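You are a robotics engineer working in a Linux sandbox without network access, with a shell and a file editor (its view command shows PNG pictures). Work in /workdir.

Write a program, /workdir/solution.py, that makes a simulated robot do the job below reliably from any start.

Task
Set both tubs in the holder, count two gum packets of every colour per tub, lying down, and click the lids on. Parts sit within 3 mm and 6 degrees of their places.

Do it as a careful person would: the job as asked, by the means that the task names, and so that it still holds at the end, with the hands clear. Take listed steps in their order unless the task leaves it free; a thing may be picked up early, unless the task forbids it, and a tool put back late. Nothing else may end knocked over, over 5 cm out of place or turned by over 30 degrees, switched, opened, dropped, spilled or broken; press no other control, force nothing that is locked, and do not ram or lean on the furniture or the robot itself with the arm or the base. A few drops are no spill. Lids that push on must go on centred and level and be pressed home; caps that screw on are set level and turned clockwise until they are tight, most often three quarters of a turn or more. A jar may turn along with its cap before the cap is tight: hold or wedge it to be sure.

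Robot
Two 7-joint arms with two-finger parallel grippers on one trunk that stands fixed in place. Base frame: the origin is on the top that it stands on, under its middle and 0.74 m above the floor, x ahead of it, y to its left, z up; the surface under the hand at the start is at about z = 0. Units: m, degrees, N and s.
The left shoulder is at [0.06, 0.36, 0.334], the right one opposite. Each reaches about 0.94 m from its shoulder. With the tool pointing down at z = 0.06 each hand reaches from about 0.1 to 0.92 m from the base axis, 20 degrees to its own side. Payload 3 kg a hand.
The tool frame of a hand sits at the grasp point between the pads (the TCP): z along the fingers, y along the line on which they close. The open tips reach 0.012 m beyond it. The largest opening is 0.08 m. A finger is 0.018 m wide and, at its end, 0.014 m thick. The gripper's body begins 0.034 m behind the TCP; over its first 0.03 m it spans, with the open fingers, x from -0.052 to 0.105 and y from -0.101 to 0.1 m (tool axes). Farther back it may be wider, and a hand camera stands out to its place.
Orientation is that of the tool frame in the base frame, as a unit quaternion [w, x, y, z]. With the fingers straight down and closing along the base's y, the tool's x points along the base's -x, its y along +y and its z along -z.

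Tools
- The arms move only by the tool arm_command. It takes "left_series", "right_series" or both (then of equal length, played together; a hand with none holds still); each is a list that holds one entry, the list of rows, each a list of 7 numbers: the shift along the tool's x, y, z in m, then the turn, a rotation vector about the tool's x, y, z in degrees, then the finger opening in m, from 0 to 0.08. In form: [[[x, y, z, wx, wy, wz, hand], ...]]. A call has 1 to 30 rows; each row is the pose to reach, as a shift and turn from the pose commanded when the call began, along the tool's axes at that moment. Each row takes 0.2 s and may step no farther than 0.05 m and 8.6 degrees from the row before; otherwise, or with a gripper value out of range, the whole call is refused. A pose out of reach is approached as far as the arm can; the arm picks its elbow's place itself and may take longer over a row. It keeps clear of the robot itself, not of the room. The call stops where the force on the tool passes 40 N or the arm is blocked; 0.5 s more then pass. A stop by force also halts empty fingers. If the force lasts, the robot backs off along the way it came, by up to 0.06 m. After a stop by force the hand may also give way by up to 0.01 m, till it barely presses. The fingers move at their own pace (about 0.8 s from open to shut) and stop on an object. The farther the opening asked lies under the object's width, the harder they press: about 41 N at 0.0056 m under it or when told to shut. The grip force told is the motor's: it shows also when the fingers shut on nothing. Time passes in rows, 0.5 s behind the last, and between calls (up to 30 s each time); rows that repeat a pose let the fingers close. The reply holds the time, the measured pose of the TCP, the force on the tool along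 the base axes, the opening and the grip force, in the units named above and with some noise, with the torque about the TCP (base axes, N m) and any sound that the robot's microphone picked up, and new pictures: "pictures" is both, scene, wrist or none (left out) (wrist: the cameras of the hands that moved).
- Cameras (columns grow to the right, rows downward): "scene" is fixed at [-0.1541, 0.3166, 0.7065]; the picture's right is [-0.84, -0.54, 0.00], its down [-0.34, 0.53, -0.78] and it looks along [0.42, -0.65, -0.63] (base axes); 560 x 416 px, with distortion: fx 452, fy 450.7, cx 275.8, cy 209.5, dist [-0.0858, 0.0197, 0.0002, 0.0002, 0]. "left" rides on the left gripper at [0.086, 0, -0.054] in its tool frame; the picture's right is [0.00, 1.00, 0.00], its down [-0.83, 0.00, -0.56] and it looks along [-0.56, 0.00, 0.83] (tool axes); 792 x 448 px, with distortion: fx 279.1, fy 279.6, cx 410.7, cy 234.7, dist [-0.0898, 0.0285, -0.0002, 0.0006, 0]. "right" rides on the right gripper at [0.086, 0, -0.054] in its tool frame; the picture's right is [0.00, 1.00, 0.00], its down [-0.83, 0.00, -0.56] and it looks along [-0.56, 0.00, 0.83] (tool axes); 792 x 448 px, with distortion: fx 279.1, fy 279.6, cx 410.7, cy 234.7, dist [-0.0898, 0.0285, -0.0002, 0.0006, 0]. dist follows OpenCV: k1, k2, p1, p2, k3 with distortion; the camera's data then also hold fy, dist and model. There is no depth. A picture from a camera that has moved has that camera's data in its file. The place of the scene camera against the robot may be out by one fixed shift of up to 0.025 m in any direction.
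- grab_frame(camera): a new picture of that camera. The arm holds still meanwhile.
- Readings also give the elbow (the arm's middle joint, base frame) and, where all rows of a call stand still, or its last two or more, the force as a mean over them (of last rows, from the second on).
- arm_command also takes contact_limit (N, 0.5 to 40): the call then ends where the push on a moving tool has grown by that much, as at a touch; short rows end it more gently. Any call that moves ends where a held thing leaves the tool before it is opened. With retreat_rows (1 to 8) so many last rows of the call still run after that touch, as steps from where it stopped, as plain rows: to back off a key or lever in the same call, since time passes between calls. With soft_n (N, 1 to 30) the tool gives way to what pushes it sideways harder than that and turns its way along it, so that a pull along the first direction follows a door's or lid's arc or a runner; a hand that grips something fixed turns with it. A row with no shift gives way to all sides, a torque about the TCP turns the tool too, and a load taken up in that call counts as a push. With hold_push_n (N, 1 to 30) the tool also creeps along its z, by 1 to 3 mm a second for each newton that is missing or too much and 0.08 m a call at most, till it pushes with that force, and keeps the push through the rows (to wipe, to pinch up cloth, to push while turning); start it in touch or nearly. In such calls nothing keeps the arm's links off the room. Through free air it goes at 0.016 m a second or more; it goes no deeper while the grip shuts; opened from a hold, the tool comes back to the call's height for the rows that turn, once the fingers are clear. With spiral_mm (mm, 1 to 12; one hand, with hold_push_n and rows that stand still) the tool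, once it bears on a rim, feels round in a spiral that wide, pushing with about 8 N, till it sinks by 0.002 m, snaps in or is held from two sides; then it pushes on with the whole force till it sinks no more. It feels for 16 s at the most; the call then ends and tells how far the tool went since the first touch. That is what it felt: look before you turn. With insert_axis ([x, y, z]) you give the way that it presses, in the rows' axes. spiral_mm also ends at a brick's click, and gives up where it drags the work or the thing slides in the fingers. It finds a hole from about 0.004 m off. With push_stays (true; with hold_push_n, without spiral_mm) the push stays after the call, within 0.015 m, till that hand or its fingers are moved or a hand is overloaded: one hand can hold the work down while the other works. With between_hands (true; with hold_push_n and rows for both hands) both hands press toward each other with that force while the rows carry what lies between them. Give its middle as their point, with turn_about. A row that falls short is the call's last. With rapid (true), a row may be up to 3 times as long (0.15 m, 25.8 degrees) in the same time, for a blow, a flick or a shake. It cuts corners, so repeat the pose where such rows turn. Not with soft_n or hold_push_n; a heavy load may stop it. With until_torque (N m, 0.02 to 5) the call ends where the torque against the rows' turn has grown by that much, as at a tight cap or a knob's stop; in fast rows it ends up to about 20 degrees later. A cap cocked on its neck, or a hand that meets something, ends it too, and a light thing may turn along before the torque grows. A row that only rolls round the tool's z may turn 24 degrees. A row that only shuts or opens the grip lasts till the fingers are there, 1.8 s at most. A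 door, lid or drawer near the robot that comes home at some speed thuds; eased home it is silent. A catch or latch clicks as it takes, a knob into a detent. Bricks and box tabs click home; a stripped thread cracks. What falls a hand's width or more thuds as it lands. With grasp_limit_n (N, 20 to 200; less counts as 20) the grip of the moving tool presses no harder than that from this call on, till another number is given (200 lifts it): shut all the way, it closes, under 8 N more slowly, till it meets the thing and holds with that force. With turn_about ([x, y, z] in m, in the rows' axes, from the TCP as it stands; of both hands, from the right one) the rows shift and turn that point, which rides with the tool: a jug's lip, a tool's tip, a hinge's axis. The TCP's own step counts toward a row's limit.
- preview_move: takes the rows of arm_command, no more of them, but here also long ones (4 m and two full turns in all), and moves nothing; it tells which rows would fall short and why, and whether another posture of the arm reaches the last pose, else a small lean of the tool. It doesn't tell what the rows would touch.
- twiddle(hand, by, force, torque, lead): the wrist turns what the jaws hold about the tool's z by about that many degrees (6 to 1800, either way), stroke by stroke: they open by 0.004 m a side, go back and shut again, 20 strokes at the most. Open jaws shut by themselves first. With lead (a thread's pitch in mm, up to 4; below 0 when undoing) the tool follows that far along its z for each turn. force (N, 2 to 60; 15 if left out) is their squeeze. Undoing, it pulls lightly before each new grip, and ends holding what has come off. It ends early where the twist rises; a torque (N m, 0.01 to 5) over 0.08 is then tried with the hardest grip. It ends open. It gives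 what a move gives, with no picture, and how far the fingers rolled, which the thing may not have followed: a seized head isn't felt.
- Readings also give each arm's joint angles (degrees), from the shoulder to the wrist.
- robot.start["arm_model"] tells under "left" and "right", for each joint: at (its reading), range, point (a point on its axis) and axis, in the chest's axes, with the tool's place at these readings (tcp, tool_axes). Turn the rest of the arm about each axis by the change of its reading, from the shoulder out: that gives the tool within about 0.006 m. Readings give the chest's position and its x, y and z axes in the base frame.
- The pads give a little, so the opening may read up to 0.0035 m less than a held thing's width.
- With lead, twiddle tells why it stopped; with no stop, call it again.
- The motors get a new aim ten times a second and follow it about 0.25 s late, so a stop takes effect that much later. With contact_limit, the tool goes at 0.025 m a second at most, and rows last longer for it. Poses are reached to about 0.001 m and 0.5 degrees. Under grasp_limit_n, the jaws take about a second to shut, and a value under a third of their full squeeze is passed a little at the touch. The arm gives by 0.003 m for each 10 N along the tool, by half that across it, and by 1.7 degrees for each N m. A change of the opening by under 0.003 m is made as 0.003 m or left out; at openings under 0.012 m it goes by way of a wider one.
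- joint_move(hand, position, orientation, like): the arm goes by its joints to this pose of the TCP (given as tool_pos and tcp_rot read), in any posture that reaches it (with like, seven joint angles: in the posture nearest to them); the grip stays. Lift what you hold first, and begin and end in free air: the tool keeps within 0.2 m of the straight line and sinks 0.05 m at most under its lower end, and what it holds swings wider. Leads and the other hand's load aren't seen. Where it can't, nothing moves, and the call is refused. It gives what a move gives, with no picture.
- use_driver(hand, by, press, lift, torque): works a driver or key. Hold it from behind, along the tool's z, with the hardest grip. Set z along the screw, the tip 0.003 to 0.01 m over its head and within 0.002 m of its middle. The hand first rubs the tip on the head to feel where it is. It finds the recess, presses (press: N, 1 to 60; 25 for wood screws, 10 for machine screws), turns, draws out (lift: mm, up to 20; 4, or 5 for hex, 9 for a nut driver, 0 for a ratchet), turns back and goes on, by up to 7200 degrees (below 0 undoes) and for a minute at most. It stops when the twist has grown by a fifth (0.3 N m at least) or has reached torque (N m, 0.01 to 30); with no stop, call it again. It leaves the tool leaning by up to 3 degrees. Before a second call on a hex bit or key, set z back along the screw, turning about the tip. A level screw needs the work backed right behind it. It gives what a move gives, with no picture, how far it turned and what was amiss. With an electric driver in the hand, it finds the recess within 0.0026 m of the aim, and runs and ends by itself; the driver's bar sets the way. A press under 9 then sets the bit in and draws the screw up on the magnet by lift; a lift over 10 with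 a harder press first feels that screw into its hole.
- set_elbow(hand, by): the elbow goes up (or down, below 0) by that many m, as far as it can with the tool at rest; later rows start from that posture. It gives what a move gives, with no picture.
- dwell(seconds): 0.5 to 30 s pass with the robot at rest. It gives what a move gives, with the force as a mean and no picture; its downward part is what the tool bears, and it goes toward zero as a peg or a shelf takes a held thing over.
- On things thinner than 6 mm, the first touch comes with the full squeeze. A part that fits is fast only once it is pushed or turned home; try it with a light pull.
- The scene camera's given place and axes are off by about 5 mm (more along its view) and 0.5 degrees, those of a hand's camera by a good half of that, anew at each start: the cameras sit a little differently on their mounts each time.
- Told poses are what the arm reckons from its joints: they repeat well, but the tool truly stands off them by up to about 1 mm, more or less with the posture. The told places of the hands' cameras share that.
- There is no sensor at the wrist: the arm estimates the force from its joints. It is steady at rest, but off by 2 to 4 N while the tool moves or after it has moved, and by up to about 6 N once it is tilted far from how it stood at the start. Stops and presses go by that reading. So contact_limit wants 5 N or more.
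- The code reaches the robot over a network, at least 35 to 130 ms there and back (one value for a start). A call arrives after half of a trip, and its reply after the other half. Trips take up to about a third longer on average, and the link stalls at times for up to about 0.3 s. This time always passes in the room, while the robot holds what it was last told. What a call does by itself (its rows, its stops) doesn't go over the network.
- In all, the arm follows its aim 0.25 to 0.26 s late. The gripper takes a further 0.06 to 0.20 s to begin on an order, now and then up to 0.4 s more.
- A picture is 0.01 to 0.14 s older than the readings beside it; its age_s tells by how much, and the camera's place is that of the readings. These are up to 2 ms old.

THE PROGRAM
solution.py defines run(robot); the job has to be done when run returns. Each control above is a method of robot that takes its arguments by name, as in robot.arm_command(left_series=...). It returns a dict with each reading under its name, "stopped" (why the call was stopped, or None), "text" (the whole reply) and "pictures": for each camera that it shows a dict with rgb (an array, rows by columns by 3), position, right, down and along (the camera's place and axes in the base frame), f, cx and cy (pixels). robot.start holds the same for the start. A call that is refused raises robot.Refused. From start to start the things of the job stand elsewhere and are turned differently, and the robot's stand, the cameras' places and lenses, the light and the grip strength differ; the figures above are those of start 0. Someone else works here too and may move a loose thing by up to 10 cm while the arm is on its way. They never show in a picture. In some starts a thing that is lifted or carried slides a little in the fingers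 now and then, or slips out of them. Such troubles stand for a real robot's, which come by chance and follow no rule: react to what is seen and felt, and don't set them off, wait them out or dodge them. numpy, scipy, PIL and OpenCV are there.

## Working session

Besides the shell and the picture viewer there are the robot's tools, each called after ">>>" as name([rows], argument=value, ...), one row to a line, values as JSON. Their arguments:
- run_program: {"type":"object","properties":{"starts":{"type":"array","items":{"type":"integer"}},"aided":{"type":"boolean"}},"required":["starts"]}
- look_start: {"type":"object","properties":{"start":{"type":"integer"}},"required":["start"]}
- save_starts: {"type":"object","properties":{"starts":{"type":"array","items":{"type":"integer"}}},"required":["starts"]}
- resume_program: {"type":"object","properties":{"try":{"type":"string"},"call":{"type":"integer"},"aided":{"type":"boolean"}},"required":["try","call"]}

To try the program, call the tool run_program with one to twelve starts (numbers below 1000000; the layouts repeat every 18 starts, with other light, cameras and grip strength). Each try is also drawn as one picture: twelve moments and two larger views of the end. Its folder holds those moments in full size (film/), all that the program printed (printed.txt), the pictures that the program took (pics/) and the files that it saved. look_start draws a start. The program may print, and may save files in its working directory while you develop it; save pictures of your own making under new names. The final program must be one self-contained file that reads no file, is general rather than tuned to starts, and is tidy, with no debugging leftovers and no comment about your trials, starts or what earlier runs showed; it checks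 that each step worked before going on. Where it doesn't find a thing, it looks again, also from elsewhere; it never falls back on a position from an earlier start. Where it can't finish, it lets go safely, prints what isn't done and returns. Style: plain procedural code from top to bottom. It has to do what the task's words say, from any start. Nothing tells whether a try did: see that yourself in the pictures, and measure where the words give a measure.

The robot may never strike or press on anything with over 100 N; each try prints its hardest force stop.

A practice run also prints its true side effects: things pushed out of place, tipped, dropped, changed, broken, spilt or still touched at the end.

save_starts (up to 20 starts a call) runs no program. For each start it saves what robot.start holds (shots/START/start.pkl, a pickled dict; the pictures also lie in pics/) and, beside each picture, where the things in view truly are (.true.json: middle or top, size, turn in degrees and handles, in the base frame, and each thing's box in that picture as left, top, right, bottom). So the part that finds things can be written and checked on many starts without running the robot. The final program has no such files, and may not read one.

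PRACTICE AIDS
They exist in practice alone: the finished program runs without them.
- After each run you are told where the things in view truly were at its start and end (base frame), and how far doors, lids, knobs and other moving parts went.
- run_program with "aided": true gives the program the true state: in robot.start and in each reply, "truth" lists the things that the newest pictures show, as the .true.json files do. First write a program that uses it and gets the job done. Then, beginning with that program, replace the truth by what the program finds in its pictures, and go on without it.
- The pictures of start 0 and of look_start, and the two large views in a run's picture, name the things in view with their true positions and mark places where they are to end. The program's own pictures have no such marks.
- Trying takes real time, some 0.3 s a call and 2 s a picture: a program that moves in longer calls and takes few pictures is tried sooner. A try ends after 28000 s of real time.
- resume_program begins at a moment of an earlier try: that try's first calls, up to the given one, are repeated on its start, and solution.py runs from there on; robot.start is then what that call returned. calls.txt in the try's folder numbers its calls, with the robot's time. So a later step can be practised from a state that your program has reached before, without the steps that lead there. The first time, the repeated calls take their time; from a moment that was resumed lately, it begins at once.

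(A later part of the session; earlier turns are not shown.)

```bash
cd /workdir/dev; cat job.py
```

```text
# ---------------------------------------------------------------- moving

class Setback(Exception):
    """A step did not work as planned."""


def note(reply):
    for hand, arm in ARMS.items():
        w, *vector = reply[hand + "_tcp_rot"]
        arm["tool"] = moved(*reply[hand + "_tool_pos"])
        arm["tool"][:3, :3] = Rotation.from_quat([*vector, w]).as_matrix()
        arm.update(joints=np.array(reply[hand + "_joint angles"], float), opening=reply[hand + "_opening"], force=reply[hand + "_ft_force"])
        arm.setdefault("aim", arm["tool"])
    LINK["reply"] = reply


def check_load(hand):
    arm = ARMS[hand]
    if arm["load"] and not 0.6 * arm["load"]["width"] < arm["opening"] + 0.001 < arm["load"]["width"] + 0.005:
        thing, arm["load"] = arm["load"]["thing"], None
        thing.update(pose=None, near=arm["tool"])
        raise Setback(f"the {thing['kind']} is not in the {hand} hand")


def glide(hand, *stops, opening=None, step=0.03, rest=0, **options):
    """Moves the tool in straight lines through the stops; tells whether it got to the last."""
    arm = ARMS[hand]
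    arm["order"] = arm["order"] if opening is None else opening
    poses = []
    for start, end in zip((arm["aim"],) + stops, stops or (arm["aim"],)):
        change = difference(start, end)
        poses += between(start, end, int(max(norm(change[:3]) / 1000 / step, norm(change[3:]) / 6)) + 1)
    poses += poses[-1:] * rest
    for first in range(0, len(poses), 30):
        batch = poses[first:first + 30]
        rows = [[*(difference(arm["aim"], pose) / (1000, 1000, 1000, 1, 1, 1)).tolist(), arm["order"]] for pose in batch]
        note(LINK["robot"].arm_command(**{hand + "_series": [rows]}, **options))
        short = (LINK["reply"]["stopped"] or "out of reach" in LINK["reply"]["text"] or "hold_push_n" in options
                 or apart(arm["tool"], batch[-1]) > 0.004)
        arm["aim"] = arm["tool"] if short else batch[-1]
        check_load(hand)
        if short:
            return False
    return True


def go(hand, *stops, **options):
    if not glide(hand, *stops, **options):
        raise Setback(f"the {hand} hand was held up")


def hop(hand, joints):
    """One move by the joints. Where the robot refuses the posture, the elbow is swung further and further."""
    arm, tool = ARMS[hand], link_frames(hand, joints)[-1][0]
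    *vector, w = Rotation.from_matrix(tool[:3, :3]).as_quat().tolist()
    swung = postures(hand, tool, joints[6] + np.arange(-40, 41, 8))
    swung = sorted((other for other in swung if 5 < abs(other - joints).max() < 60
                    and arm_room(hand, other, obstacles(), ARMS[OTHER[hand]]["joints"])[0] > 0.005), key=lambda other: norm(other - joints))
    for like in [joints] + swung:
        try:
            note(LINK["robot"].joint_move(hand=hand, position=tool[:3, 3].tolist(), orientation=[w, *vector], like=like.tolist()))
        except LINK["robot"].Refused:
            arm["refused"].append(like)
            continue
        arm["aim"] = arm["tool"] if LINK["reply"]["stopped"] else tool
        check_load(hand)
        if LINK["reply"]["stopped"]:
            raise Setback(f"the {hand} arm was held up")
        return
    raise Setback(f"the {hand} arm refuses the way")


def travel(hand, joints):
    """Brings the arm to this posture, with the other one out of the way."""
    arm = ARMS[hand]
    if norm(difference(arm["tool"], link_frames(hand, joints)[-1][0])) < 6 and abs(arm["joints"] - joints).max() < 25:
        return
    if joints is not PARKED:
        travel(OTHER[hand], PARKED)
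    route = plan_route(hand, joints)
    if route is None:
        arm["refused"].append(joints)
        raise Setback(f"the {hand} arm has no clear way")
    for via in route:
        hop(hand, via)


def rise(hand, height=HOVER):
    """Lifts the hand straight up; near an arm's foot it also backs away from it."""
    tool = ARMS[hand]["aim"]
    if tool[2, 3] < height - 0.005:
        ways = [[ready, moved(z=height - hover[2, 3]) @ hover] for _, (hover, ready, _) in approaches(tool)]
        ways = [way[1:] if height - tool[2, 3] < READY else way for way in ways]
        glide(hand, *max(ways, key=lambda way: min(tool_room(way[-1:], ARMS[hand]["opening"], MAST_BOXES)[0], 0.01)))


def lower(hand, tool, limit=7):
    """Goes down slowly till the load touches; gives how far above this pose that is."""
    for _ in range(2):
        glide(hand, moved(z=-0.004) @ tool, step=0.003, contact_limit=limit)
        height = ARMS[hand]["tool"][2, 3] - tool[2, 3]
        if height < 0.003:
            break
    return height


def let_go(hand, opening):
    ARMS[hand]["load"] = None
    glide(hand, opening=opening, rest=1)


# ---------------------------------------------------------------- looking

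def snap(hand, opening=None):
    glide(hand, opening=opening, rest=1, pictures="wrist")
    arm = ARMS[hand]
    arm["aim"] = arm["tool"]
    return make_view(hand, LINK["reply"]["pictures"][hand], arm["tool"], arm["opening"])


def look(hand, opening=None):
    return bare(snap(hand, opening))


def survey(x, pitch):
    """Pictures of the whole table from high up."""
    views = []
    for hand, y in (("left", 0.68), ("left", 0.42), ("left", 0.14), ("right", -0.12), ("right", -0.4), ("right", -0.68)):
        joints, cost = best_posture(hand, [down(0.44, 0, pitch, x=x, y=y)], obstacles())
        if np.isfinite(cost):
            travel(hand, joints)
            views.append(snap(hand, 0.08))
    for hand in HANDS:
        if hand not in MOUNT:
            calibrate(hand, views)
    return [bare(view) for view in views]


def around(pose, reach=0.15):
    return pose[0, 3] - reach, pose[0, 3] + reach, pose[1, 3] - reach, pose[1, 3] + reach


def is_other(thing, pose):
    """Whether a thing that shows at this pose is another one of the kind, which is known already."""
    gap = 0.015 if thing["kind"] in ROW else 0.04
    return any(other["kind"] == thing["kind"] and apart(other["pose"], pose) < gap for other in all_but(thing))


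def masked(views, things):
    return [without(view, [solid(thing) for thing in things], 1) for view in views]


def refit(thing, views, freedom=ON_TABLE):
    """Brings the thing's pose up to date from these views; tells whether they show it."""
    model = MODELS[thing["kind"]]
    pose, support = fit_outline(views, thing["pose"], model["outlines"], freedom, (10, 5, 2))
    if support < model["close"]:
        for found in find(views, thing["kind"], around(thing["pose"])):
            other, better = fit_outline(views, found["pose"], model["outlines"], reaches=(4, 2))
            if better > support and not is_other(thing, other):
                pose, support = turned_like(other, thing["pose"]), better
    if support >= model["close"]:
        place(thing, pose)
    return support >= model["close"]


def views_from(looks):
    for hand, joints in looks:
        try:
            travel(hand, joints)
        except Setback:
            continue
        yield snap(hand, 0.08)


def close_views(spot, count=3):
    """Views of a spot from near by, from one side after another."""
    return (bare(view) for view in views_from(plan_looks(spot)[:count]))


def confirm(thing):
    return any(refit(thing, [view]) for view in close_views(thing["pose"], 2))


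def tune(hand, holder):
    """Settles the camera's mount, and where the holder stands as this arm reckons."""
    looks = sorted(plan_looks(holder["pose"], [hand])[:5], key=lambda look: look[1][6])
    views = list(views_from(looks))
    if len(views) > 1:
        ARMS[hand]["offset"] = calibrate_finely(hand, views, holder["pose"]) @ inv(holder["pose"])


def read_rack(rack):
    """Finds the rack's exact pose and the colours of the packets in it."""
    views = []
    for view in close_views(rack["pose"]):
        if refit(rack, [view]):
            views.append(view)
            colours = [colour_at(views, rack["pose"] @ slot) for slot in SLOTS]
            if all(colours):
                break
    if views:
        THINGS.extend({"kind": colour, "pose": rack["pose"] @ slot, "on": rack} for colour, slot in zip(colours, SLOTS) if colour)
        rack["home"] = rack["pose"]
    return bool(views)


def wall_at(x):
    return moved(x + 0.3, 0, 0.5), np.array([0.3, 2, 1])


def find_everything():
    views = []
    for x, pitch in SURVEYS:
        views += survey(x, pitch)
        THINGS.clear()
        spare = {}
        for kind, count in (("card", 2), ("rack", 2), ("holder", 1), ("lid", 2), ("tub", 2)):
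            found = find(masked(views, THINGS), kind)
            THINGS.extend(found[:count])
            spare[kind] = found[count:]
        wall = max([solid(card)[:, 0].max() for card in things_of("card")], default=WORK_AREA[1])
        FIXED[:] = clutter(masked(views, THINGS)) + [wall_at(wall)]
        for tub in things_of("tub"):
            while not confirm(tub):
                if not spare["tub"]:
                    THINGS[:] = all_but(tub)
                    break
                tub.update(spare["tub"].pop(0))
        if len(things_of("rack", "holder", "lid", "tub")) == 7 and confirm(*things_of("holder")):
            holder, = things_of("holder")
            holder["pose"] = turned_like(holder["pose"], frame("z", 90))
            for hand in sorted(HANDS, key=hand_change):
                tune(hand, holder)
            if all(read_rack(rack) for rack in things_of("rack")):
                return
    raise Setback("not all the parts are to be seen")


def find_again(thing):
    """Looks for a thing that is not where it was: round that place first, then all over the table."""
    near = thing["near"]
    thing.update(pose=None, on=None, failed=[])
    for way in (None,) + SURVEYS:
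        views = survey(*way) if way else list(close_views(near))
        known = [other for other in all_but(thing) if other["kind"] != "rack" or thing["kind"] not in ROW]
        for found in find(masked(views, known), thing["kind"], WORK_AREA if way else around(near, 0.22))[:3] if views else ():
            thing["pose"] = found["pose"]
            if not is_other(thing, found["pose"]) and confirm(thing):
                return
            thing["pose"] = None
    THINGS[:] = [other for other in THINGS if other is not thing]
    raise Setback(f"a {thing['kind']} is lost")


# ---------------------------------------------------------------- taking and moving things

def sight(thing, views):
    """Checks the thing's pose from the hand that is to take it."""
    before = thing["pose"]
    if thing.get("on"):
        refit(thing["on"], views)
    if not refit(thing, views, SIDEWAYS if thing["kind"] in ROW else ON_TABLE):
        thing.update(pose=None, near=before)
        raise Setback(f"a {thing['kind']} is not where it was")
    change = difference(before, thing["pose"])
    if norm(change[:3]) > 12 or norm(change[3:]) > 12:
        thing.update(failed=[], unsure=True)
        raise Setback(f"a {thing['kind']} has been moved")


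def come_down(way):
    """Brings the fingers to just above the planned grip, and gives that grip's pose as the camera has it."""
    thing, hand, grip = way["thing"], way["hand"], way["grip"]
    thing.setdefault("failed", []).append(way["name"])
    travel(hand, way["joints"])
    sight(thing, [look(hand, grip["opening"])])
    go(hand, moved(z=READY) @ thing["pose"] @ grip["tool"])
    sight(thing, [look(hand)])
    tool = thing["pose"] @ grip["tool"]
    if tool_room([tool], grip["opening"], obstacles(thing))[0] < 0:
        raise Setback(f"there is no room at the {thing['kind']}")
    return tool


def take(way):
    thing, hand, grip = way["thing"], way["hand"], way["grip"]
    tool = come_down(way)
    go(hand, moved(z=0.022) @ tool, tool, step=0.006, rest=1, contact_limit=8)
    glide(hand, opening=0, grasp_limit_n=25)
    if abs(ARMS[hand]["opening"] + 0.0005 - grip["width"]) > 0.003:
        glide(hand, opening=grip["opening"])
        raise Setback(f"the grip on the {thing['kind']} missed")
    ARMS[hand]["load"] = {"thing": thing, "hold": grip["hold"], "width": grip["width"]}
    thing.update(pose=None, on=None, failed=[])
    go(hand, moved(z=0.012) @ tool, step=0.006)
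    rise(hand, max(HOVER, tool[2, 3] + 0.05))


def bring_over(hand, goal):
    """Carries the load to above the goal; gives the pose of the tool that puts it there."""
    arm, load = ARMS[hand], ARMS[hand]["load"]
    for _ in range(4):
        way, refused = plan_put(hand, load["thing"], load["hold"], goal), len(arm["refused"])
        if not np.isfinite(way["cost"]):
            break
        try:
            travel(hand, way["joints"])
        except Setback:
            if len(arm["refused"]) > refused and arm["load"]:
                continue
            raise
        measure_hold(load, look(hand))
        return arm["offset"] @ goal["pose"] @ frame("z", way["turn"]) @ inv(load["hold"])
    raise Setback(f"the {load['thing']['kind']} can't be brought to its place")


def measure_hold(load, view):
    pass


def set_down(hand, pose, opening):
    """Puts the load on the bare table."""
    thing = ARMS[hand]["load"]["thing"]
    tool = bring_over(hand, on_table(pose, opening))
    go(hand, moved(z=0.03) @ tool)
    lower(hand, tool, 6)
    let_go(hand, opening)
    thing.update(pose=pose, unsure=True)
    rise(hand)


def shift(way):
    """Moves a thing to another place on the table."""
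    thing, hand, grip = way["thing"], way["hand"], way["grip"]
    if thing["kind"] not in SLID:
        take(way)
        return set_down(hand, way["to"], grip["opening"])
    tool = come_down(way)
    go(hand, moved(z=0.006) @ tool)
    if glide(hand, moved(z=-0.008) @ tool, step=0.002, contact_limit=6):
        raise Setback(f"the fingers did not meet the {thing['kind']}")
    end = way["to"] @ grip["tool"]
    glide(hand, moved(z=ARMS[hand]["aim"][2, 3] - end[2, 3]) @ end, step=0.008, hold_push_n=9)
    place(thing, ARMS[hand]["tool"] @ inv(tool) @ thing["pose"])
    place(thing, frame("z", np.degrees(np.arctan2(*thing["pose"][1::-1, 0])), (*thing["pose"][:2, 3], 0)))
    rise(hand)
    refit(thing, [look(hand)])
    thing["failed"] = []


def fetch(kind, goals):
    """Takes a thing of this kind for one of the goals, first moving it if it is hard to get at."""
    for _ in range(4):
        for thing in [thing for thing in THINGS if thing["pose"] is None]:
            find_again(thing)
        things = [thing for thing in things_of(kind) if "goal" not in thing]
        for thing in things:
            if thing.pop("unsure", False) and kind in ROW and not thing.get("on"):
                refit(thing, list(close_views(thing["pose"], 4)))
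        way = plan_delivery(things, goals, EASY)
        easing = None if way else next(filter(None, (plan_easing(thing, goals) for thing in things)), None)
        if not easing:
            break
        shift(easing)
    way = way or plan_delivery(things, goals, HARD)
    if not way:
        raise Setback(f"no {kind} can be reached")
    take(way)
    return way["hand"], way["thing"], way["goal"]


def recover():
    """After a setback: the hands come clear, and what they hold goes back on the table."""
    for hand, arm in ARMS.items():
        try:
            rise(hand, HOVER + 0.01)
            if arm["load"]:
                thing, hold, opening = arm["load"]["thing"], arm["load"]["hold"], min(arm["load"]["width"] + 0.02, 0.08)
                for spot in free_places(thing, arm["tool"]):
                    if plan_put(hand, thing, hold, on_table(spot, opening))["cost"] < 6:
                        set_down(hand, spot, opening)
                        break
        except Setback as setback:
            print("Setback:", setback)


def keep_trying(step, *details):
    for _ in range(6):
        try:
            step(*details)
            return True
        except Setback as setback:
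            print("Setback:", setback)
            recover()
    return False


# ---------------------------------------------------------------- the steps of the job

def seat_tub():
    holder, = things_of("holder")
    filled = [tub["goal"]["pocket"] for tub in things_of("tub") if "goal" in tub]
    goals = [{"pose": holder["pose"] @ POCKETS[k], "pocket": k, "touches": [holder], "opening": 0.08, "hover": 0.15} for k in (0, 1) if k not in filled]
    hand, tub, goal = fetch("tub", goals)
    tool = bring_over(hand, goal)
    go(hand, moved(z=0.035) @ tool, rest=1)
    if lower(hand, tool) > 0.004 and tub.get("missed"):
        glide(hand, rest=2, hold_push_n=9, spiral_mm=5, insert_axis=(-tool[2, :3]).tolist())
    if ARMS[hand]["tool"][2, 3] > tool[2, 3] + 0.004:
        tub["missed"] = True
        raise Setback("the tub does not go into its pocket")
    let_go(hand, 0.08)
    tub.update(pose=goal["pose"], goal=goal, packets=[])
    rise(hand, 0.16)
    look(hand)


def add_packet(tub, colour):
    """Lowers a packet into the tub, and with it pushes those that are there along to make the row."""
    goal = {"pose": tub["pose"] @ frame("z", 90, (0, 0, PACKET_LIFT)), "touches": things_of("holder", "tub"), "opening": 0.012, "hover": 0.125}
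    hand, packet, goal = fetch(colour, [goal])
    tool = bring_over(hand, goal)
    strokes = STROKES[len(tub["packets"])]
    stops = [moved(*tub["pose"][:3, 0] * stroke / 1000) @ tool for stroke in strokes]
    go(hand, moved(z=0.068) @ stops[0], rest=1)
    go(hand, moved(z=0.02) @ stops[0], step=0.012, contact_limit=10)
    go(hand, *stops, step=0.004, contact_limit=12)
    side = np.clip(strokes[-1], -6, 6)
    go(hand, moved(*tub["pose"][:3, 0] * side / 1000 + (0, 0, 0.006)) @ tool, step=0.004, rest=1)
    let_go(hand, 0.012)
    THINGS[:] = [thing for thing in THINGS if thing is not packet]
    tub["packets"].append(colour)
    rise(hand, 0.125)
    look(hand, 0.028)


def close_tub():
    tubs = [tub for tub in things_of("tub") if len(tub["packets"]) == len(ROW) and not tub.get("closed")]
    goals = [{"pose": tub["pose"] @ LID_ON_TUB, "tub": tub, "touches": things_of("holder", "tub"), "opening": 0.08, "hover": 0.135} for tub in tubs]
    hand, lid, goal = fetch("lid", goals)
    tool = bring_over(hand, goal)
    go(hand, moved(z=0.018) @ tool, rest=2)
    glide(hand, moved(z=-0.002) @ tool, step=0.002, contact_limit=6)
    let_go(hand, 0.08)
    lid["pose"] = moved(z=0.004) @ goal["pose"]
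    go(hand, moved(z=0.05) @ tool)
    look(hand)
    tips = moved(*(goal["pose"] - tool)[:2, 3], 0.0275 + goal["pose"][2, 3] - tool[2, 3]) @ tool
    go(hand, moved(z=0.016) @ tips, opening=0, rest=5)
    glide(hand, moved(z=-0.004) @ tips, step=0.002, contact_limit=5)
    unloaded = ARMS[hand]["force"][2]
    for _ in range(8):
        if "snap" in LINK["reply"]["text"] or ARMS[hand]["force"][2] > 25:
            break
        glide(hand, moved(z=-0.0015) @ ARMS[hand]["aim"], rest=2)
    clicked = "snap" in LINK["reply"]["text"]
    rise(hand, 0.15)
    look(hand, 0.08)
    if not clicked:
        raise Setback("the lid did not click")
    lid.update(pose=goal["pose"], goal=goal)
    goal["tub"]["closed"] = True


def tidy_rack(rack):
    """Slides a rack back that had to be moved far."""
    change = difference(rack["home"], rack["pose"])
    if norm(change[:3]) > 40 or norm(change[3:]) > 24:
        ways = (plan_shift(rack, pose) for pose in between(rack["pose"], rack["home"], 4)[:0:-1])
        way = next(filter(None, ways), None)
        if not way:
            raise Setback("a rack can't be slid back")
        shift(way)
        tidy_rack(rack)


def do_job():
    """Gives what could not be done."""
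    for hand, arm in ARMS.items():
        x, _, z = arm["aim"][:3, 3]
        raised = moved(z=max(0.42 - z, 0)) @ arm["aim"]
        glide(hand, raised, moved(x=min(0.48 - x, 0)) @ raised)
    FIXED[:] = [wall_at(0.6), (moved(0.6, 0, 0.14), np.array([0.35, 2, 0.14]))]
    if not keep_trying(find_everything):
        return ["the parts were not all found; nothing is packed"]
    if not (keep_trying(seat_tub) and keep_trying(seat_tub)):
        return ["a tub is not in the holder; nothing is packed"]
    undone = []
    for tub in things_of("tub"):
        undone += [f"a {colour} packet is missing from a tub" for colour in FILLING if not keep_trying(add_packet, tub, colour)]
    undone += ["a lid is not on" for tub in things_of("tub") if len(tub["packets"]) < len(ROW) or not keep_trying(close_tub)]
    return undone + ["a rack is out of place" for rack in things_of("rack") if not keep_trying(tidy_rack, rack)]


def run(robot):
    LINK["robot"] = robot
    note(robot.start)
    undone = do_job()
    for hand in HANDS:
        let_go(hand, 0.08)
        keep_trying(travel, hand, PARKED)
    print("Not done: " + "; ".join(undone) if undone else "Both tubs are filled and closed.")
```

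```bash
cd /workdir/dev; cat see.py; cat debug.py; cat build.sh ed.py lg sb.py rows.py ld.py
```

```text
# ---------------------------------------------------------------- pictures

def make_view(hand, picture, tool, opening):
    """A picture as log colours (red/green, green/blue, lightness), with its camera."""
    eye = moved(*picture["position"])
    eye[:3, :3] = Rotation.from_matrix(np.array([picture[k] for k in ("right", "down", "along")]).T).as_matrix()
    light = np.log(cv2.GaussianBlur(picture["rgb"].astype(np.float32), (0, 0), 0.8) + 4)
    tone = np.dstack([light[..., 0] - light[..., 1], light[..., 1] - light[..., 2], light.mean(2)])
    return {"hand": hand, "eye": eye, "tool": tool, "opening": opening, "tone": tone, "dist": picture["dist"],
            "focus": np.array([picture["f"], picture["fy"]]), "middle": np.array([picture["cx"], picture["cy"]])}


def eye_of(view):
    return view["eye"] @ MOUNT[view["hand"]]


def bearings(view, points):
    local = apply(inv(eye_of(view)), points)
    return (local[..., :2] / np.maximum(local[..., 2:], 1e-3)).clip(-9, 9)


def pixels(view, points):
    x, y = np.moveaxis(bearings(view, points), -1, 0)
    k1, k2, p1, p2, k3 = view["dist"]
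    r = x * x + y * y
    gain = 1 + r * (k1 + r * (k2 + r * k3))
    bent = np.stack([x * gain + 2 * p1 * x * y + p2 * (r + 2 * x * x), y * gain + p1 * (r + 2 * y * y) + 2 * p2 * x * y], -1)
    return (bent * view["focus"] + view["middle"]).clip(-9999, 9999)


def tones(view, at):
    """Colours at these pixels, relative to the bare table; NaN where the picture shows nothing."""
    flat = at.reshape(-1, at.shape[-2], 2).astype(np.float32)
    if flat.size == 0:
        return np.zeros(at.shape[:-1] + (3,))
    found = cv2.remap(view["tone"], flat[..., 0], flat[..., 1], cv2.INTER_LINEAR, borderValue=(np.nan,) * 3)
    return found.reshape(at.shape[:-1] + (3,)) - TABLE_TONE[view["hand"]]


def without(view, solids, grow=3):
    """The view with these convex solids (each given by its corners) blanked out."""
    hidden = np.zeros(view["tone"].shape[:2], np.uint8)
    for points in solids:
        edges = (points[:, None, None] + (points - points[:, None])[:, :, None] * np.linspace(0, 0.5, 8)[:, None]).reshape(-1, 3)
        ahead = edges[apply(inv(eye_of(view)), edges)[:, 2] > 0.02]
        if len(ahead):
            cv2.fillConvexPoly(hidden, cv2.convexHull(pixels(view, ahead).astype(np.int32)), 1)
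    hidden = cv2.dilate(hidden, np.ones((2 * grow + 1,) * 2, np.uint8))
    return {**view, "tone": np.where(hidden[..., None] > 0, np.float32("nan"), view["tone"])}


def without_hand(view):
    half = view["opening"] / 2
    finger = np.array([(x, half + y, z) for x in (-0.0105, 0.0105) for y, z in FINGER_PROFILE])
    view = without(view, [apply(view["tool"], finger * (1, side, 1)) for side in (1, -1)], 2)
    view["tone"][int(pixels(view, apply(view["tool"], (0.02, 0, -0.034)))[1]) - 12:] = np.nan
    return view


def bare(view):
    """The view without the robot."""
    return without(without_hand(view), [corners(box) for box in MAST_BOXES + FOOT_BOXES])


# ---------------------------------------------------------------- outlines

def match_outline(view, pose, shape, cue, reach):
    """Looks for the edge of a convex shape in the picture, within reach pixels of where the pose puts it."""
    flat = bearings(view, apply(pose, shape))
    hull = cv2.convexHull(flat.astype(np.float32), returnPoints=False)[:, 0]
    points, along = [], []
    for i, j in zip(hull, np.roll(hull, -1)):
        count = int(min(norm(flat[j] - flat[i]) * view["focus"][0] / 3, 60))
        points += [shape[i] + (shape[j] - shape[i]) * k / (count + 1) for k in range(1, count + 1)]
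        along += [(shape[j] - shape[i]) * 1e-3] * count
    points, along = np.reshape(points, (-1, 3)), np.reshape(along, (-1, 3))
    at = pixels(view, apply(pose, points))
    ahead = pixels(view, apply(pose, points + along)) - at
    ahead /= norm(ahead, axis=1, keepdims=True) + 1e-12
    inward = np.c_[-ahead[:, 1], ahead[:, 0]]
    steps = np.arange(-reach - 2, reach + 2.1, 0.5)
    profile = sum(tones(view, (at + side * ahead)[:, None] + steps[:, None] * inward[:, None]) for side in (-1.5, 0, 1.5)) @ cue / 3
    rise = profile[:, 6:] - profile[:, :-6]
    seen = np.isfinite(rise).all(1)
    points, at, inward, rise = points[seen], at[seen], inward[seen], rise[seen]
    steps = steps[3:-3]
    peak = np.argmax((rise * (1 - 0.3 * (steps / reach) ** 2))[:, 1:-1], 1) + 1
    before, top, after = (rise[np.arange(len(peak)), peak + k] for k in (-1, 0, 1))
    offset = steps[peak] + 0.25 * ((after - before) / np.maximum(2 * top - before - after, 1e-6)).clip(-1, 1)
    return {"view": view, "points": points, "inward": inward, "target": at + offset[:, None] * inward, "weight": top.clip(0, 1)}


def misses(match, pose):
    return ((pixels(match["view"], apply(pose, match["points"])) - match["target"]) * match["inward"]).sum(1)


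def fit_outline(views, pose, outlines, freedom=ON_TABLE, reaches=(8, 4, 2)):
    """Moves the pose till its outlines lie on the pictures' edges; also gives the share of them that does."""
    free = np.flatnonzero(freedom)
    spread = np.array(freedom, float)[free]
    change = np.zeros(len(free))

    def posed(change):
        return pose @ nudge(np.eye(6)[:, free] @ change)

    for reach in reaches:
        matches = [match_outline(view, posed(change), shape, np.array(cue), reach) for view in views for shape, cue in outlines]
        matches = [match for match in matches if len(match["points"])]
        if sum(len(match["points"]) for match in matches) < 12:
            return pose, 0.0
        change = least_squares(lambda c: np.concatenate([misses(m, posed(c)) * m["weight"] for m in matches] + [c / spread]),
                               change, loss="cauchy", f_scale=max(reach / 4, 0.5), xtol=1e-3, ftol=1e-4).x
    good = [m["weight"] * (abs(misses(m, posed(change))) < 1.2) for m in matches]
    return posed(change), float(np.concatenate(good).mean())


def pad_matches(views, reach):
    """The outer edges of the wide open finger pads."""
    matches = [match_outline(view, view["tool"], OPEN_PAD * (1, side, 1), np.array([0, 0, -2.5]), reach) for view in views for side in (1, -1)]
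    return [{**match, "weight": match["weight"] * (abs(match["points"][:, 1]) > 0.042)} for match in matches]


def calibrate(hand, views):
    """Finds roughly how the camera sits on its mount from the finger pads, and the table's colour in it."""
    views = [view for view in views if view["hand"] == hand]
    change = np.zeros(6)
    TABLE_TONE[hand] = np.zeros(3)

    def errors(change):
        MOUNT[hand] = nudge(change)
        return np.concatenate([misses(m, m["view"]["tool"]) * m["weight"] for m in pads] + [change / (2.5, 2.5, 2.5, 0.03, 0.03, 0.1)])

    for reach in (16, 8, 4, 2):
        MOUNT[hand] = nudge(change)
        pads = pad_matches(views, reach)
        change = least_squares(errors, change, loss="soft_l1").x
    MOUNT[hand] = nudge(change)
    top = grid(np.arange(0.12, 0.45, 0.01), np.arange(-0.45, 0.6, 0.01))
    TABLE_TONE[hand] = np.nanmedian([tones(view, pixels(view, top)) for view in views], axis=(0, 1, 2))


def calibrate_finely(hand, views, pose):
    """Fits the camera's mount together with the holder's pose, to views of it from several sides; gives that pose."""
    (shape, cue), = MODELS["holder"]["outlines"]
    change = np.r_[difference(np.eye(4), MOUNT[hand]), 0, 0, 0]

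    def posed(change):
        MOUNT[hand] = nudge(change[:6])
        return pose @ frame("z", change[8], (*change[6:8] / 1000, 0))

    def errors(change):
        holder = posed(change)
        return np.concatenate([misses(m, holder) * m["weight"] for m in edges] + [misses(m, m["view"]["tool"]) * m["weight"] for m in pads]
                              + [change / (2.5, 2.5, 2.5, 0.2, 0.2, 0.2, 30, 30, 20)])

    for reach in (8, 4, 2):
        edges = [match_outline(bare(view), posed(change), shape, np.array(cue), reach) for view in views]
        pads = pad_matches(views[:2], 3)
        change = least_squares(errors, change, loss="cauchy", f_scale=max(reach / 4, 0.7)).x
    return posed(change)


# ---------------------------------------------------------------- searching the table

def grid(xs, ys, z=0.0):
    return np.stack(np.meshgrid(xs, ys, [z], indexing="ij"), -1)[:, :, 0]


def likeness(tone, look):
    """0 to 1: how much a colour, taken relative to the table, is that of a kind of thing."""
    red, yellow, light = np.moveaxis(tone, -1, 0)
    value = {
        "wood": lambda: 4 * abs(red) + 4 * yellow.clip(0) + 2 * (-yellow - 0.15).clip(0),
        "clear": lambda: np.minimum(np.minimum(-11 * (red + yellow), 4 + 15 * np.minimum(red, yellow)), 3 + 4 * light),
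        "card": lambda: np.maximum(-7 * (red + yellow), 6 * abs(red) - 0.3),
        "red": lambda: np.minimum(2 * red - 0.5, 2 - 3 * abs(yellow)),
        "green": lambda: -2.5 * red - 0.4,
        "orange": lambda: 2.5 * yellow - 0.7,
        "purple": lambda: np.minimum(-2.5 * yellow - 0.4, 5 * red),
        "white": lambda: np.minimum(np.minimum(-7 * yellow, 1.5 - 5 * abs(red + 0.04)), 1.2 + 3 * light),
        "odd": lambda: np.maximum(np.maximum(5 * red + 2 * yellow.clip(0), -3 * red), -2 * light - 1.0),
    }[look]()
    return value.clip(0, 1)


def against_surround(layer, step, window):
    """Takes the slowly changing colour of the light out of a chart of the table."""
    skip = max(int(window / 9 / step), 1)
    coarse = np.pad(layer[::skip, ::skip], ((4, 4), (4, 4), (0, 0)), constant_values=np.nan)
    around = np.lib.stride_tricks.sliding_window_view(coarse, (9, 9), (0, 1))
    usual = np.nan_to_num(quantile(np.moveaxis(around.reshape(*around.shape[:3], 81), -1, 0), 0.5))
    return layer - cv2.resize(usual.clip((-0.15, -0.2, -0.8), (0.15, 0.2, 0.8)), layer.shape[1::-1])


def quantile(layers, share):
    """That quantile of the layers that hold a value, place by place."""
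    rank = (np.maximum(np.isfinite(layers).sum(0) - 1, 0) * share).astype(int)
    return np.take_along_axis(np.sort(layers, 0), rank[None], 0)[0]


def chart_of(views, model, area):
    """The table from above, showing how much each place looks like the model in the views."""
    step = min(min(model["size"][:2]) / 8, 0.003)
    xs, ys = np.arange(area[0], area[1], step), np.arange(area[2], area[3], step)
    layers = [tones(view, pixels(view, grid(xs, ys, z))) for view in views for z in model["levels"]]
    if "window" in model:
        layers = [against_surround(layer, step, model["window"]) for layer in layers]
    chart = quantile(likeness(np.array(layers), model["look"]), model["quantile"])
    return np.nan_to_num(chart).astype(np.float32), xs, ys, step


def search(views, model, area):
    """Poses at which a rectangle of the model's size and look stands out from the table, the best first."""
    chart, xs, ys, step = chart_of(views, model, area)
    half, band = np.array(model["size"][:2]) / 2, model["band"]
    span = int((np.hypot(*half) + 0.012) / step) + 1
    offsets = grid(*[np.arange(-span, span + 1) * step] * 2)
    yaws, scores = model.get("yaws", np.arange(-90, 90, 7.5)), []
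    for yaw in yaws:
        local = apply(frame("z", -yaw), offsets)[..., :2]
        sides = []
        for axis, sign in ((0, -1), (1, 1), (1, -1), (0, 1))[:model.get("sides", 4)]:
            out = sign * local[..., axis] - half[axis]
            beside = abs(local[..., 1 - axis]) < half[1 - axis]
            inner, outer = beside & (out < 0) & (out > -band), beside & (out > 0.002) & (out < 0.012)
            sides.append(cv2.filter2D(chart, -1, (inner / inner.sum() - outer / outer.sum()).astype(np.float32)))
        scores.append(0.6 * np.mean(sides, 0) + 0.4 * np.min(sides, 0))
    best, turn = np.max(scores, 0), np.argmax(scores, 0)
    found = []
    while len(found) < 6 and best.max() > 0.12:
        i, j = np.unravel_index(best.argmax(), best.shape)
        found.append((frame("z", yaws[turn[i, j]], (xs[i], ys[j], 0)), float(best[i, j])))
        best[np.hypot(*np.meshgrid(xs - xs[i], ys - ys[j], indexing="ij")) < max(half[1], 0.015)] = 0
    return found


def nearest(views, pose, count=3):
    return sorted(views, key=lambda view: norm(view["eye"][:3, 3] - pose[:3, 3]))[:count]


def find(views, kind, area=WORK_AREA):
    """All things of a kind that the views show, the surest first."""
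    model = MODELS[kind]
    found = []
    for guess, score in search(views, model, area):
        fits = [fit_outline(nearest(views, guess), guess @ frame("z", turn), model["outlines"], reaches=model.get("reaches", (8, 4, 2)))
                for turn in model.get("turns", (0,))]
        pose, support = max(fits, key=lambda fit: fit[1])
        found.append({"kind": kind, "pose": pose, "sure": (support + score) / 2})
    kept = []
    for thing in sorted(found, key=lambda thing: -thing["sure"]):
        if thing["sure"] > model["least"] and all(apart(thing["pose"], other["pose"]) > model["size"][1] * 0.8 for other in kept):
            kept.append(thing)
    return kept


def solid(thing):
    """The corners of the room that a thing takes up."""
    if thing["kind"] == "card":
        return apply(thing["pose"], np.r_[CARD_FACE, CARD_FOOT])
    length, width, height = MODELS[thing["kind"]]["size"]
    return apply(thing["pose"], block(length, width, 0, 0.029 if thing["kind"] == "rack" else height))


def clutter(views):
    """Tall boxes round whatever else stands on the table."""
    chart, xs, ys, step = chart_of(views, MODELS["clutter"], (0.1,) + WORK_AREA[1:])
    covered = cv2.morphologyEx((chart > 0.5).astype(np.uint8), cv2.MORPH_OPEN, np.ones((5, 5), np.uint8))
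    boxes = []
    for contour in cv2.findContours(covered, cv2.RETR_EXTERNAL, cv2.CHAIN_APPROX_SIMPLE)[0]:
        (x, y), size, yaw = cv2.minAreaRect(np.c_[xs[contour[:, 0, 1]], ys[contour[:, 0, 0]]].astype(np.float32))
        boxes.append((frame("z", yaw, (x, y, CLUTTER_HEIGHT / 2)), np.r_[np.array(size) / 2 + 0.008, CLUTTER_HEIGHT / 2]))
    return boxes


def colour_at(views, pose):
    """The colour of the packet that stands at this pose, or None."""
    points = apply(pose, [(x, 0, z) for x in np.linspace(-0.014, 0.014, 8) for z in (0.013, 0.018)])
    seen = np.concatenate([tones(view, pixels(view, points)) for view in views])
    seen = seen[np.isfinite(seen[:, 0])]
    shares = {colour: likeness(seen, colour).sum() / max(len(seen), 6) for colour in ROW}
    best = max(shares, key=shares.get)
    return best if shares[best] > 0.3 else None


# ================================================================ development only
import pickle, time, sys, os, traceback
_LOG = open("log.txt", "w"); _REC = open("rec.pkl", "wb"); _VIEWS = open("views.pkl", "wb")
_D = {"calls": 0, "pics": 0, "truth": None, "t0": time.time(), "setbacks": []}
np.set_printoptions(precision=4, suppress=True, linewidth=200)
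def log(*a): print(*a, file=_LOG, flush=True)
def _p(T):
    if T is None: return "None"
    return "(%.4f %.4f %.4f y%.1f)" % (*T[:3, 3], np.degrees(np.arctan2(T[1, 0], T[0, 0])) % 180)
def _true(kind, T):
    key = "packet" if kind in ROW else kind
    c = [t for t in _D["truth"] or [] if key in t["name"].split()[-1]]
    if not c or T is None: return ""
    mid = apply(T, (0, 0, MODELS[kind]["size"][2] / 2))
    t = min(c, key=lambda t: norm(mid - t["centre"]))
    return "err[%.1f %.1f %.1f mm %.1f deg tilt %s]" % (*((mid - t["centre"]) * 1000), (np.degrees(np.arctan2(T[1, 0], T[0, 0])) - t["yaw"] + 90) % 180 - 90, t.get("tilt"))
class _Proxy:
    def __init__(s, r): s.r = r; s.Refused = r.Refused; s.start = r.start; s.keep("start", {}, r.start)
    def keep(s, name, kw, r):
        r = dict(r); pics = r.get("pictures") or {}
        r["pictures"] = {k: {**p, "rgb": cv2.imencode(".png", p["rgb"])[1]} for k, p in pics.items()}
        pickle.dump((name, kw, r), _REC); _REC.flush()
        if pics and r.get("truth"): _D["truth"] = r["truth"]
    def __getattr__(s, name):
        def call(**kw):
            f = sys._getframe(1); who = []
            while f and len(who) < 2:
                if f.f_code.co_name not in ("glide", "go", "call", "wrapped", "look", "<genexpr>", "<listcomp>"): who.append(f.f_code.co_name)
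                f = f.f_back
            _D["calls"] += 1
            try: r = getattr(s.r, name)(**kw)
            except s.Refused as e:
                log(_D["calls"], name, "REFUSED", *((kw["hand"], np.round(kw["position"], 3), np.round(kw["like"]).tolist()) if name == "joint_move" else (e,))); pickle.dump((name, kw, str(e)), _REC); raise
            s.keep(name, kw, r)
            h = kw.get("hand") or ("left" if "left_series" in kw else "right")
            extra = {k[:40]: str(v)[:90] for k, v in r.items() if k not in ("text", "t", "pictures", "truth", "stopped", "chest position", "chest axes") and not k.startswith(("left_", "right_", "stopped", "left joints allow", "right joints allow"))}
            off = "" if name != "joint_move" else "like-off %.0f" % abs(np.array(kw["like"]) - r[h + "_joint angles"]).max()
            log(_D["calls"], "t%.0f" % r["t"], "<".join(who), name[:5], h[0], r[h + "_tool_pos"], "F", r[h + "_ft_force"], "op", r[h + "_opening"],
                np.round(r[h + "_joint angles"]).astype(int).tolist(), off, ("STOP " + r["stopped"][:110]) if r["stopped"] else "", extra or "")
            return r
        return call
def _wrap(name, after=None, before=None):
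    f = globals()[name]
    def wrapped(*a, **k):
        t = time.process_time(); b = before and before(*a, **k); r = f(*a, **k)
        if after: after(r, time.process_time() - t, b, *a, **k)
        return r
    globals()[name] = wrapped
def _snap(v, dt, b, hand, *a):
    _D["pics"] += 1; v["id"] = _D["calls"]
    load = ARMS[hand]["load"]; f = sys._getframe(2); who = []
    while f and len(who) < 5: who.append(f.f_code.co_name); f = f.f_back
    pickle.dump({"id": v["id"], "hand": hand, "tool": v["tool"], "opening": v["opening"], "who": who, "mount": dict(MOUNT), "table": dict(TABLE_TONE), "fixed": list(FIXED),
                 "things": [{"kind": t["kind"], "pose": t["pose"], "on": bool(t.get("on")), "packets": list(t.get("packets", []))} for t in THINGS],
                 "load": load and {"kind": load["thing"]["kind"], "hold": load["hold"]}}, _VIEWS); _VIEWS.flush()
    if "close_tub" in who[:3] and _D["truth"]: log("     lids", [(t["name"][-3:], t["centre"], t["yaw"], t.get("tilt")) for t in _D["truth"] if t["name"][-3:] in ("lid", "tub") and norm(np.array(t["centre"][:2]) - v["tool"][:2, 3]) < 0.05])
    if "add_packet" in who[:3] and "bring_over" not in who and "come_down" not in who and _D["truth"]:
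        for tub in things_of("tub"):
            I = inv(tub["pose"]); P = [(apply(I, t["centre"]) * 1000, t) for t in _D["truth"] if "packet" in t["name"]]
            log("     in tub", sorted((round(p[0]), round(p[1]), round(p[2]), round((t["yaw"] - np.degrees(np.arctan2(I[0, 1], I[0, 0]))) % 180 - 90), t.get("tilt")) for p, t in P if abs(p[0]) < 40 and abs(p[1]) < 30 and p[2] < 70))
    if load and _D["truth"]: log("     hold", _true(load["thing"]["kind"], v["tool"] @ load["hold"]))
_wrap("snap", _snap)
_wrap("fit_outline", lambda r, *a, **k: _D.__setitem__("sup", _D.get("sup", []) + [round(r[1], 2)]))
def _refit(r, dt, b, thing, views, *a, **k):
    log("     refit", thing["kind"], r, _D["sup"], _p(thing["pose"]), "moved %.1f" % (1000 * apart(b, thing["pose"])), _true(thing["kind"], thing["pose"]), "%.1fs" % dt)
_wrap("refit", _refit, lambda thing, *a, **k: (_D.__setitem__("sup", []), thing["pose"])[1])
def _way(w): return w and (w["thing"]["kind"], _p(w["thing"]["pose"]), w["name"], round(w["cost"], 1), _p(w.get("to")))
_wrap("come_down", None, lambda w: log("== come_down", _way(w)))
_wrap("plan_easing", lambda r, dt, *a: log("== easing", _way(r), "%.0fs" % dt))
_wrap("plan_route", lambda r, dt, *a: (dt > 1.5 or r is None) and log("     route", r and len(r), "%.1fs" % dt, ARMS[a[1]]["joints"], a[2]))
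_wrap("tune", lambda r, dt, b, hand, holder: log("== tune", hand, b, "->", difference(np.eye(4), MOUNT[hand]), _p(ARMS[hand]["offset"] @ holder["pose"]), "%.1fs" % dt), lambda hand, holder: difference(np.eye(4), MOUNT[hand]))
_wrap("find_everything", lambda *a: [log("  ", t["kind"], _p(t["pose"]), round(t.get("sure", 0), 2)) for t in THINGS])
for _n in ("seat_tub", "add_packet", "close_tub", "find_again", "recover"):
    _wrap(_n, None, lambda *a, n=_n: log("=====", n, *[x for x in a if not isinstance(x, dict)]))
_print = print
def print(*a, **k):
    if k: return _print(*a, **k)
    _print("!!!!!", *a, file=_LOG, flush=True)
    if a[0] == "Setback:":
        _D["setbacks"].append("%d %s" % (_D["calls"], a[1]))
        if len(_D["setbacks"]) > MAX_SETBACKS: raise KeyboardInterrupt
    else: _print(*a)
MAX_SETBACKS = 14
_run = run
def run(robot):
    try: _run(_Proxy(robot))
    except BaseException:
        log(traceback.format_exc()); _print(traceback.format_exc()[-300:])
    _print("calls", _D["calls"], "pics", _D["pics"], "real %.0fs cpu %.0fs" % (time.time() - _D["t0"], time.process_time()), "setbacks", len(_D["setbacks"]), _D["setbacks"][:4])
#!/bin/bash
cd /workdir; cat dev/head.py dev/geo.py dev/kin1.py dev/see.py dev/plan.py dev/job.py > solution.py
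[ "$1" = final ] || cat dev/debug.py >> solution.py
python3 -c "import ast;ast.parse(open('solution.py').read())" && wc solution.py
def sub(f,a,b):
    s=open(f).read(); assert s.count(a)==1,(f,a,s.count(a)); open(f,'w').write(s.replace(a,b))
def cut(f,a,b,new):
    s=open(f).read(); i=s.index(a); j=s.index(b,i) if b else len(s); open(f,'w').write(s[:i]+new+s[j:])
P='dev/plan.py'; J='dev/job.py'; G='dev/geo.py'; S='dev/see.py'; D='dev/debug.py'
#!/bin/bash
# lg run from to : log lines between call numbers
awk -v a=$2 -v b=$3 '/^[0-9]+ /{n=$1} n>=a && n<=b' /workdir/runs/$1/log.txt | sed -E "s/np.float64//g; s/stopped in row ([0-9]+) \((left|right) hand\): /r\1 /; s/ arm_c / /; s/the force on the tool changed by as much as was asked.{0,40}/touch /" | cut -c1-${4:-210}
"""sb.py glob pattern [max]: compact context of setbacks"""
import sys,glob,re
pat=sys.argv[2]; mx=int(sys.argv[3]) if len(sys.argv)>3 else 99
for f in sorted(glob.glob(f'/workdir/runs/{sys.argv[1]}/log.txt')):
    hold=tub=last=way=''; n=0
    for l in open(f):
        l=l.rstrip()
        if l.startswith('     hold'): hold=l.strip()[8:].replace(' mm','').replace(' deg','')
        elif l.startswith('     in tub') and l.strip()!='in tub []': tub=' '.join('%s/%s/%s'%t[:3] for t in eval(l.strip()[7:].replace('np.float64','')))
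        elif l.startswith('== come_down'): way=re.search(r"\('(left|right)', \(([^)]*)\)",l); way=way[2].replace(' ','') if way else ''
        elif re.match(r'\d+ ',l): last=re.sub(r' op .*?\] ',' ',l.replace('arm_c ','').replace('<keep_trying',''))[:100]
        elif l.startswith('!!!!!') and re.search(pat,l) and n<mx:
            n+=1; print(f.split('/')[-2][-3:],last,'|',way,'|',hold,'|',tub)
exec(open('/workdir/dev/ld.py').read())
def rows(name,mx=99):
    R=Run(name); n=0; print('##',name)
    for i,m in R.meta.items():
        if m['who'][1]=='add_packet' or m['who'][0]=='add_packet':
            tr=R.rec[i][2].get('truth') or []; h=m['hand']
            tubs=[t for t in tr if t['name'].endswith('tub') and apart(moved(*t['centre']),m['tool'])<0.03]
            if not tubs: continue
            c=np.array(tubs[0]['centre']); P=sorted(((np.array(t['centre'])-c)*1000).tolist()+[t['tilt'],t['yaw']] for t in tr if 'packet' in t['name'] and norm(np.array(t['centre'])[:2]-c[:2])<0.04)
            P=sorted(P,key=lambda p:-p[1])
            Z=[(np.array(R.rec[k][2][h+'_tool_pos'])-c*(1,1,0))*1000 for k in range(i-5,i-1) if isinstance(R.rec[k][2],dict)]
            print(i,h[0],'tub %.1f %.1f'%(c[0]*1000%10,c[1]*1000%100),'|',' '.join('%.1f@%.0f'%(z[1],z[2]) for z in Z[:3]),'|',' '.join('%.1f%s'%(p[1],'' if abs(p[3]-90)<3 and p[2]<-16 else '(t%d z%.0f)'%(p[3],p[2]+41-12.5)) for p in P),'| x',' '.join('%.0f'%p[0] for p in P)); n+=1
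            if n>=mx: break
for a in sys.argv[2:]: rows(a,int(sys.argv[1]))
import sys,warnings,time,os; sys.path.insert(0,'/workdir/dev')
from u import load,proj,ray,ortho,survey,truth,shots,show,mont,pickle,glob,json
for f in ('head','geo','kin1','see','plan','job'):
    if os.path.exists(f'/workdir/dev/{f}.py'): exec(compile(open(f'/workdir/dev/{f}.py').read(),f'/workdir/dev/{f}.py','exec'))
np.set_printoptions(precision=3,suppress=True,linewidth=170)
def sviews(i):
    out=[]
    for h,p,pos,q,j in pickle.load(open(glob.glob(f'/workdir/runs/00[45]_start{i}/log.pkl')[0],'rb')):
        T=moved(*pos); T[:3,:3]=Rotation.from_quat([*q[1:],q[0]]).as_matrix(); v=make_view(h,p,T,0.08); v['rgb']=p['rgb']; out.append(v)
    for h in HANDS: calibrate(h,out)
    return [without_hand(v) for v in out]
def xyy(T): return '(%.4f %.4f %5.1f)'%(T[0,3],T[1,3],np.degrees(np.arctan2(T[1,0],T[0,0]))%180)
def pic(v):
    im=v['rgb'][:,:,::-1].copy(); im[np.isnan(v['tone'][...,0])]//=2; return im
def draw(im,v,T,shape,col=(0,255,0),s=1):
    P=apply(T,shape); h=cv2.convexHull(bearings(v,P).astype(np.float32),returnPoints=False)[:,0]
    Q=np.concatenate([np.linspace(P[i],P[j],10) for i,j in zip(h,np.roll(h,-1))])
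    cv2.polylines(im,[(((pixels(v,Q)+.5)*s-.5)*8).astype(np.int32)],True,col,1,cv2.LINE_AA,3)
def stream(f):
    with open(f,'rb') as h:
        while True:
            try: yield pickle.load(h)
            except EOFError: return
class Run:
    def __init__(s,name):
        s.dir=glob.glob(f'/workdir/runs/{name}')[0]; s.rec=list(stream(s.dir+'/rec.pkl')); s.meta={m['id']:m for m in stream(s.dir+'/views.pkl')}
        last=s.meta[max(s.meta)]; s.mount,s.table=last['mount'],last['table']
    def view(s,i,mask=True):
        m=s.meta[i]; r=s.rec[i][2]; p=dict(r['pictures'][m['hand']]); p['rgb']=cv2.imdecode(p['rgb'],1)
        MOUNT.update(s.mount); TABLE_TONE.update(s.table)
        v=make_view(m['hand'],p,m['tool'],m['opening']); v=bare(v) if mask else v
        v.update(rgb=p['rgb'],truth=r.get('truth'),meta=m,id=i); return v
    def ids(s,*who): return [i for i,m in s.meta.items() if all(w in m['who'] for w in who)]
    def show(s,ids,out='v/a.png',cols=3,scale=0.7,crop=None,things=False):
        ims=[]
        for i in ids:
            v=s.view(i); im=v['rgb'][:,:,::-1].copy()
            if crop: x0,y0,x1,y1=crop
            else: x0,y0,x1,y1=0,0,792,448
            im=cv2.resize(im,None,fx=scale,fy=scale,interpolation=cv2.INTER_CUBIC if scale>1 else cv2.INTER_AREA)
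            if things:
                L=v['meta']['load']
                for t in v['meta']['things']+([{'kind':L['kind'],'pose':v['tool']@L['hold']}] if L else []):
                    if t['pose'] is not None and apart(t['pose'],v['tool'])<0.25: draw(im,v,t['pose'],MODELS[t['kind']]['outlines'][0][0],s=scale)
            im=im[int(y0*scale):int(y1*scale),int(x0*scale):int(x1*scale)].copy()
            cv2.putText(im,str(i),(5,15),0,0.5,(0,255,255),1); ims.append(im)
        mont(ims,out,cols)
def tpose(t):
    if 'packet' in t['name']: return frame('z',t['yaw'],(*t['centre'][:2],t['centre'][2]-0.0105))
    return frame('z',t['yaw'],(*t['centre'][:2],t['centre'][2]-0.033))
def zoom(v,centre,half,s,shapes=(),label=''):
    c=pixels(v,centre).astype(int); im=cv2.resize(v['rgb'][:,:,::-1],None,fx=s,fy=s,interpolation=cv2.INTER_CUBIC)
    for T,shape,col in shapes: draw(im,v,T,shape,col,s)
    im=cv2.copyMakeBorder(im,*[half*s]*4,cv2.BORDER_CONSTANT); c=c.clip(0,(791,447))
    im=im[c[1]*s:(c[1]+2*half)*s,c[0]*s:(c[0]+2*half)*s].copy(); cv2.putText(im,f"{v['id']} {label}",(5,15),0,0.5,(0,255,255),1); return im
```

```bash
cd /workdir; ls; ls runs | tail -40; cat dev/t12.py dev/t4.py; ls runs/014_start112 | head -30
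```

```text
dev
pics
runs
shots
solution.py
start0
v
005_start16
005_start17
005_start9
006_start5
007_start5
008_start23
008_start41
008_start5
008_start59
008_start77
008_start95
009_start23
009_start41
009_start5
010_start23
010_start41
010_start5
011_start11
011_start2
011_start5
012_start11
012_start19
012_start2
012_start22
012_start26
012_start5
013_start11
013_start26
014_start108
014_start109
014_start110
014_start111
014_start112
014_start113
014_start114
014_start115
014_start116
014_start117
014_start118
014_start119
exec(open('/workdir/dev/ld.py').read())
def gather(pat):
    A=[];Rf=[];B=[]
    for d in sorted(glob.glob(f'/workdir/runs/{pat}/rec.pkl')):
        s=d.split('/')[-2]; cur=None
        for i,(n,kw,r) in enumerate(stream(d)):
            if isinstance(r,str):
                if n=='joint_move': h=kw['hand']; Rf.append(dict(s=s,i=i,h=h,q=np.array(kw['like']),o=cur[OTHER[h]],q0=cur[h],p=kw['position']))
                continue
            new={h:np.array(r[h+'_joint angles']) for h in HANDS}
            if n in('joint_move','arm_command'):
                h=kw.get('hand') or ('left' if 'left_series' in kw else 'right')
                e=dict(s=s,i=i,h=h,q=new[h],o=new[OTHER[h]],q0=cur[h],p=r[h+'_tool_pos'],n=n,like=kw.get('like'))
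                A.append(e)
                if 'out of reach' in r['text']: B.append({**e,'why':r['text'].split('as far as the arm can:')[1].split('\n')[0]})
            cur=new
    return A,Rf,B
if __name__=='__main__': pickle.dump(gather('01[24]_*'),open('/tmp/moves.pkl','wb'))
__name__='x'
exec(open('/workdir/dev/t9.py').read())
def sw(w): return w and '%s %.1f %s %s'%(w['hand'][0],w['cost'],w['name'][1],w['name'][2])
def do(things,goals):
    for k in range(3):
        t0=time.time(); w=plan_delivery(things,goals,EASY)
        if w: 
            if w['cost']>8: print('    ok',w['thing']['kind'],xyy(w['thing']['pose']),sw(w),'%.1fs'%(time.time()-t0))
            return w
        e=None
        for t in things:
            e=e or plan_easing(t,goals)
        if not e:
            w=plan_delivery(things,goals,HARD); print('    HARD',things[0]['kind'],xyy(things[0]['pose']),sw(w),'%.1fs'%(time.time()-t0)); return w or {'thing':things[0],'goal':goals[0]}
        print('    ease',e['thing']['kind'],xyy(e['thing']['pose']),'->',xyy(e['to']),'%.0f mm'%(1000*apart(e['to'],e['thing']['pose'])),sw(e),'%.1fs'%(time.time()-t0),flush=True)
        place(e['thing'],e['to'])
for i in map(int,sys.argv[1:]):
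    H=setup(i); K=things_of; print(i,flush=True); T0=time.time()
    for n,t in enumerate(K('green')): t['on']=K('rack')[n//8]
    goals=[{'pose':H['pose']@p,'touches':[H],'opening':0.08,'hover':0.15} for p in POCKETS]; tubs=K('tub')
    while goals:
        w=do(tubs,goals); w['thing']['pose']=w['goal']['pose']; goals=[g for g in goals if g is not w['goal']]; tubs=[t for t in tubs if t is not w['thing']]
    for n in range(16):
        goal={'pose':H['pose']@POCKETS[n%2]@frame('z',90,(0,0,.013)),'touches':[H,*K('tub')],'opening':0.012,'hover':0.125}
        w=do(K('green')[-1:],[goal]); THINGS[:]=all_but(w['thing'])
    goals=[{'pose':H['pose']@p@LID_ON_TUB,'touches':[H,*K('tub')],'opening':0.08,'hover':0.135} for p in POCKETS]; lids=K('lid')
    while goals:
        w=do(lids,goals); w['thing']['pose']=w['goal']['pose']; goals=[g for g in goals if g is not w['goal']]; lids=[t for t in lids if t is not w['thing']]
    print('    %.0fs'%(time.time()-T0))
calls.txt
film
film.png
log.txt
pics
printed.txt
rec.pkl
solution.py
views.pkl
```

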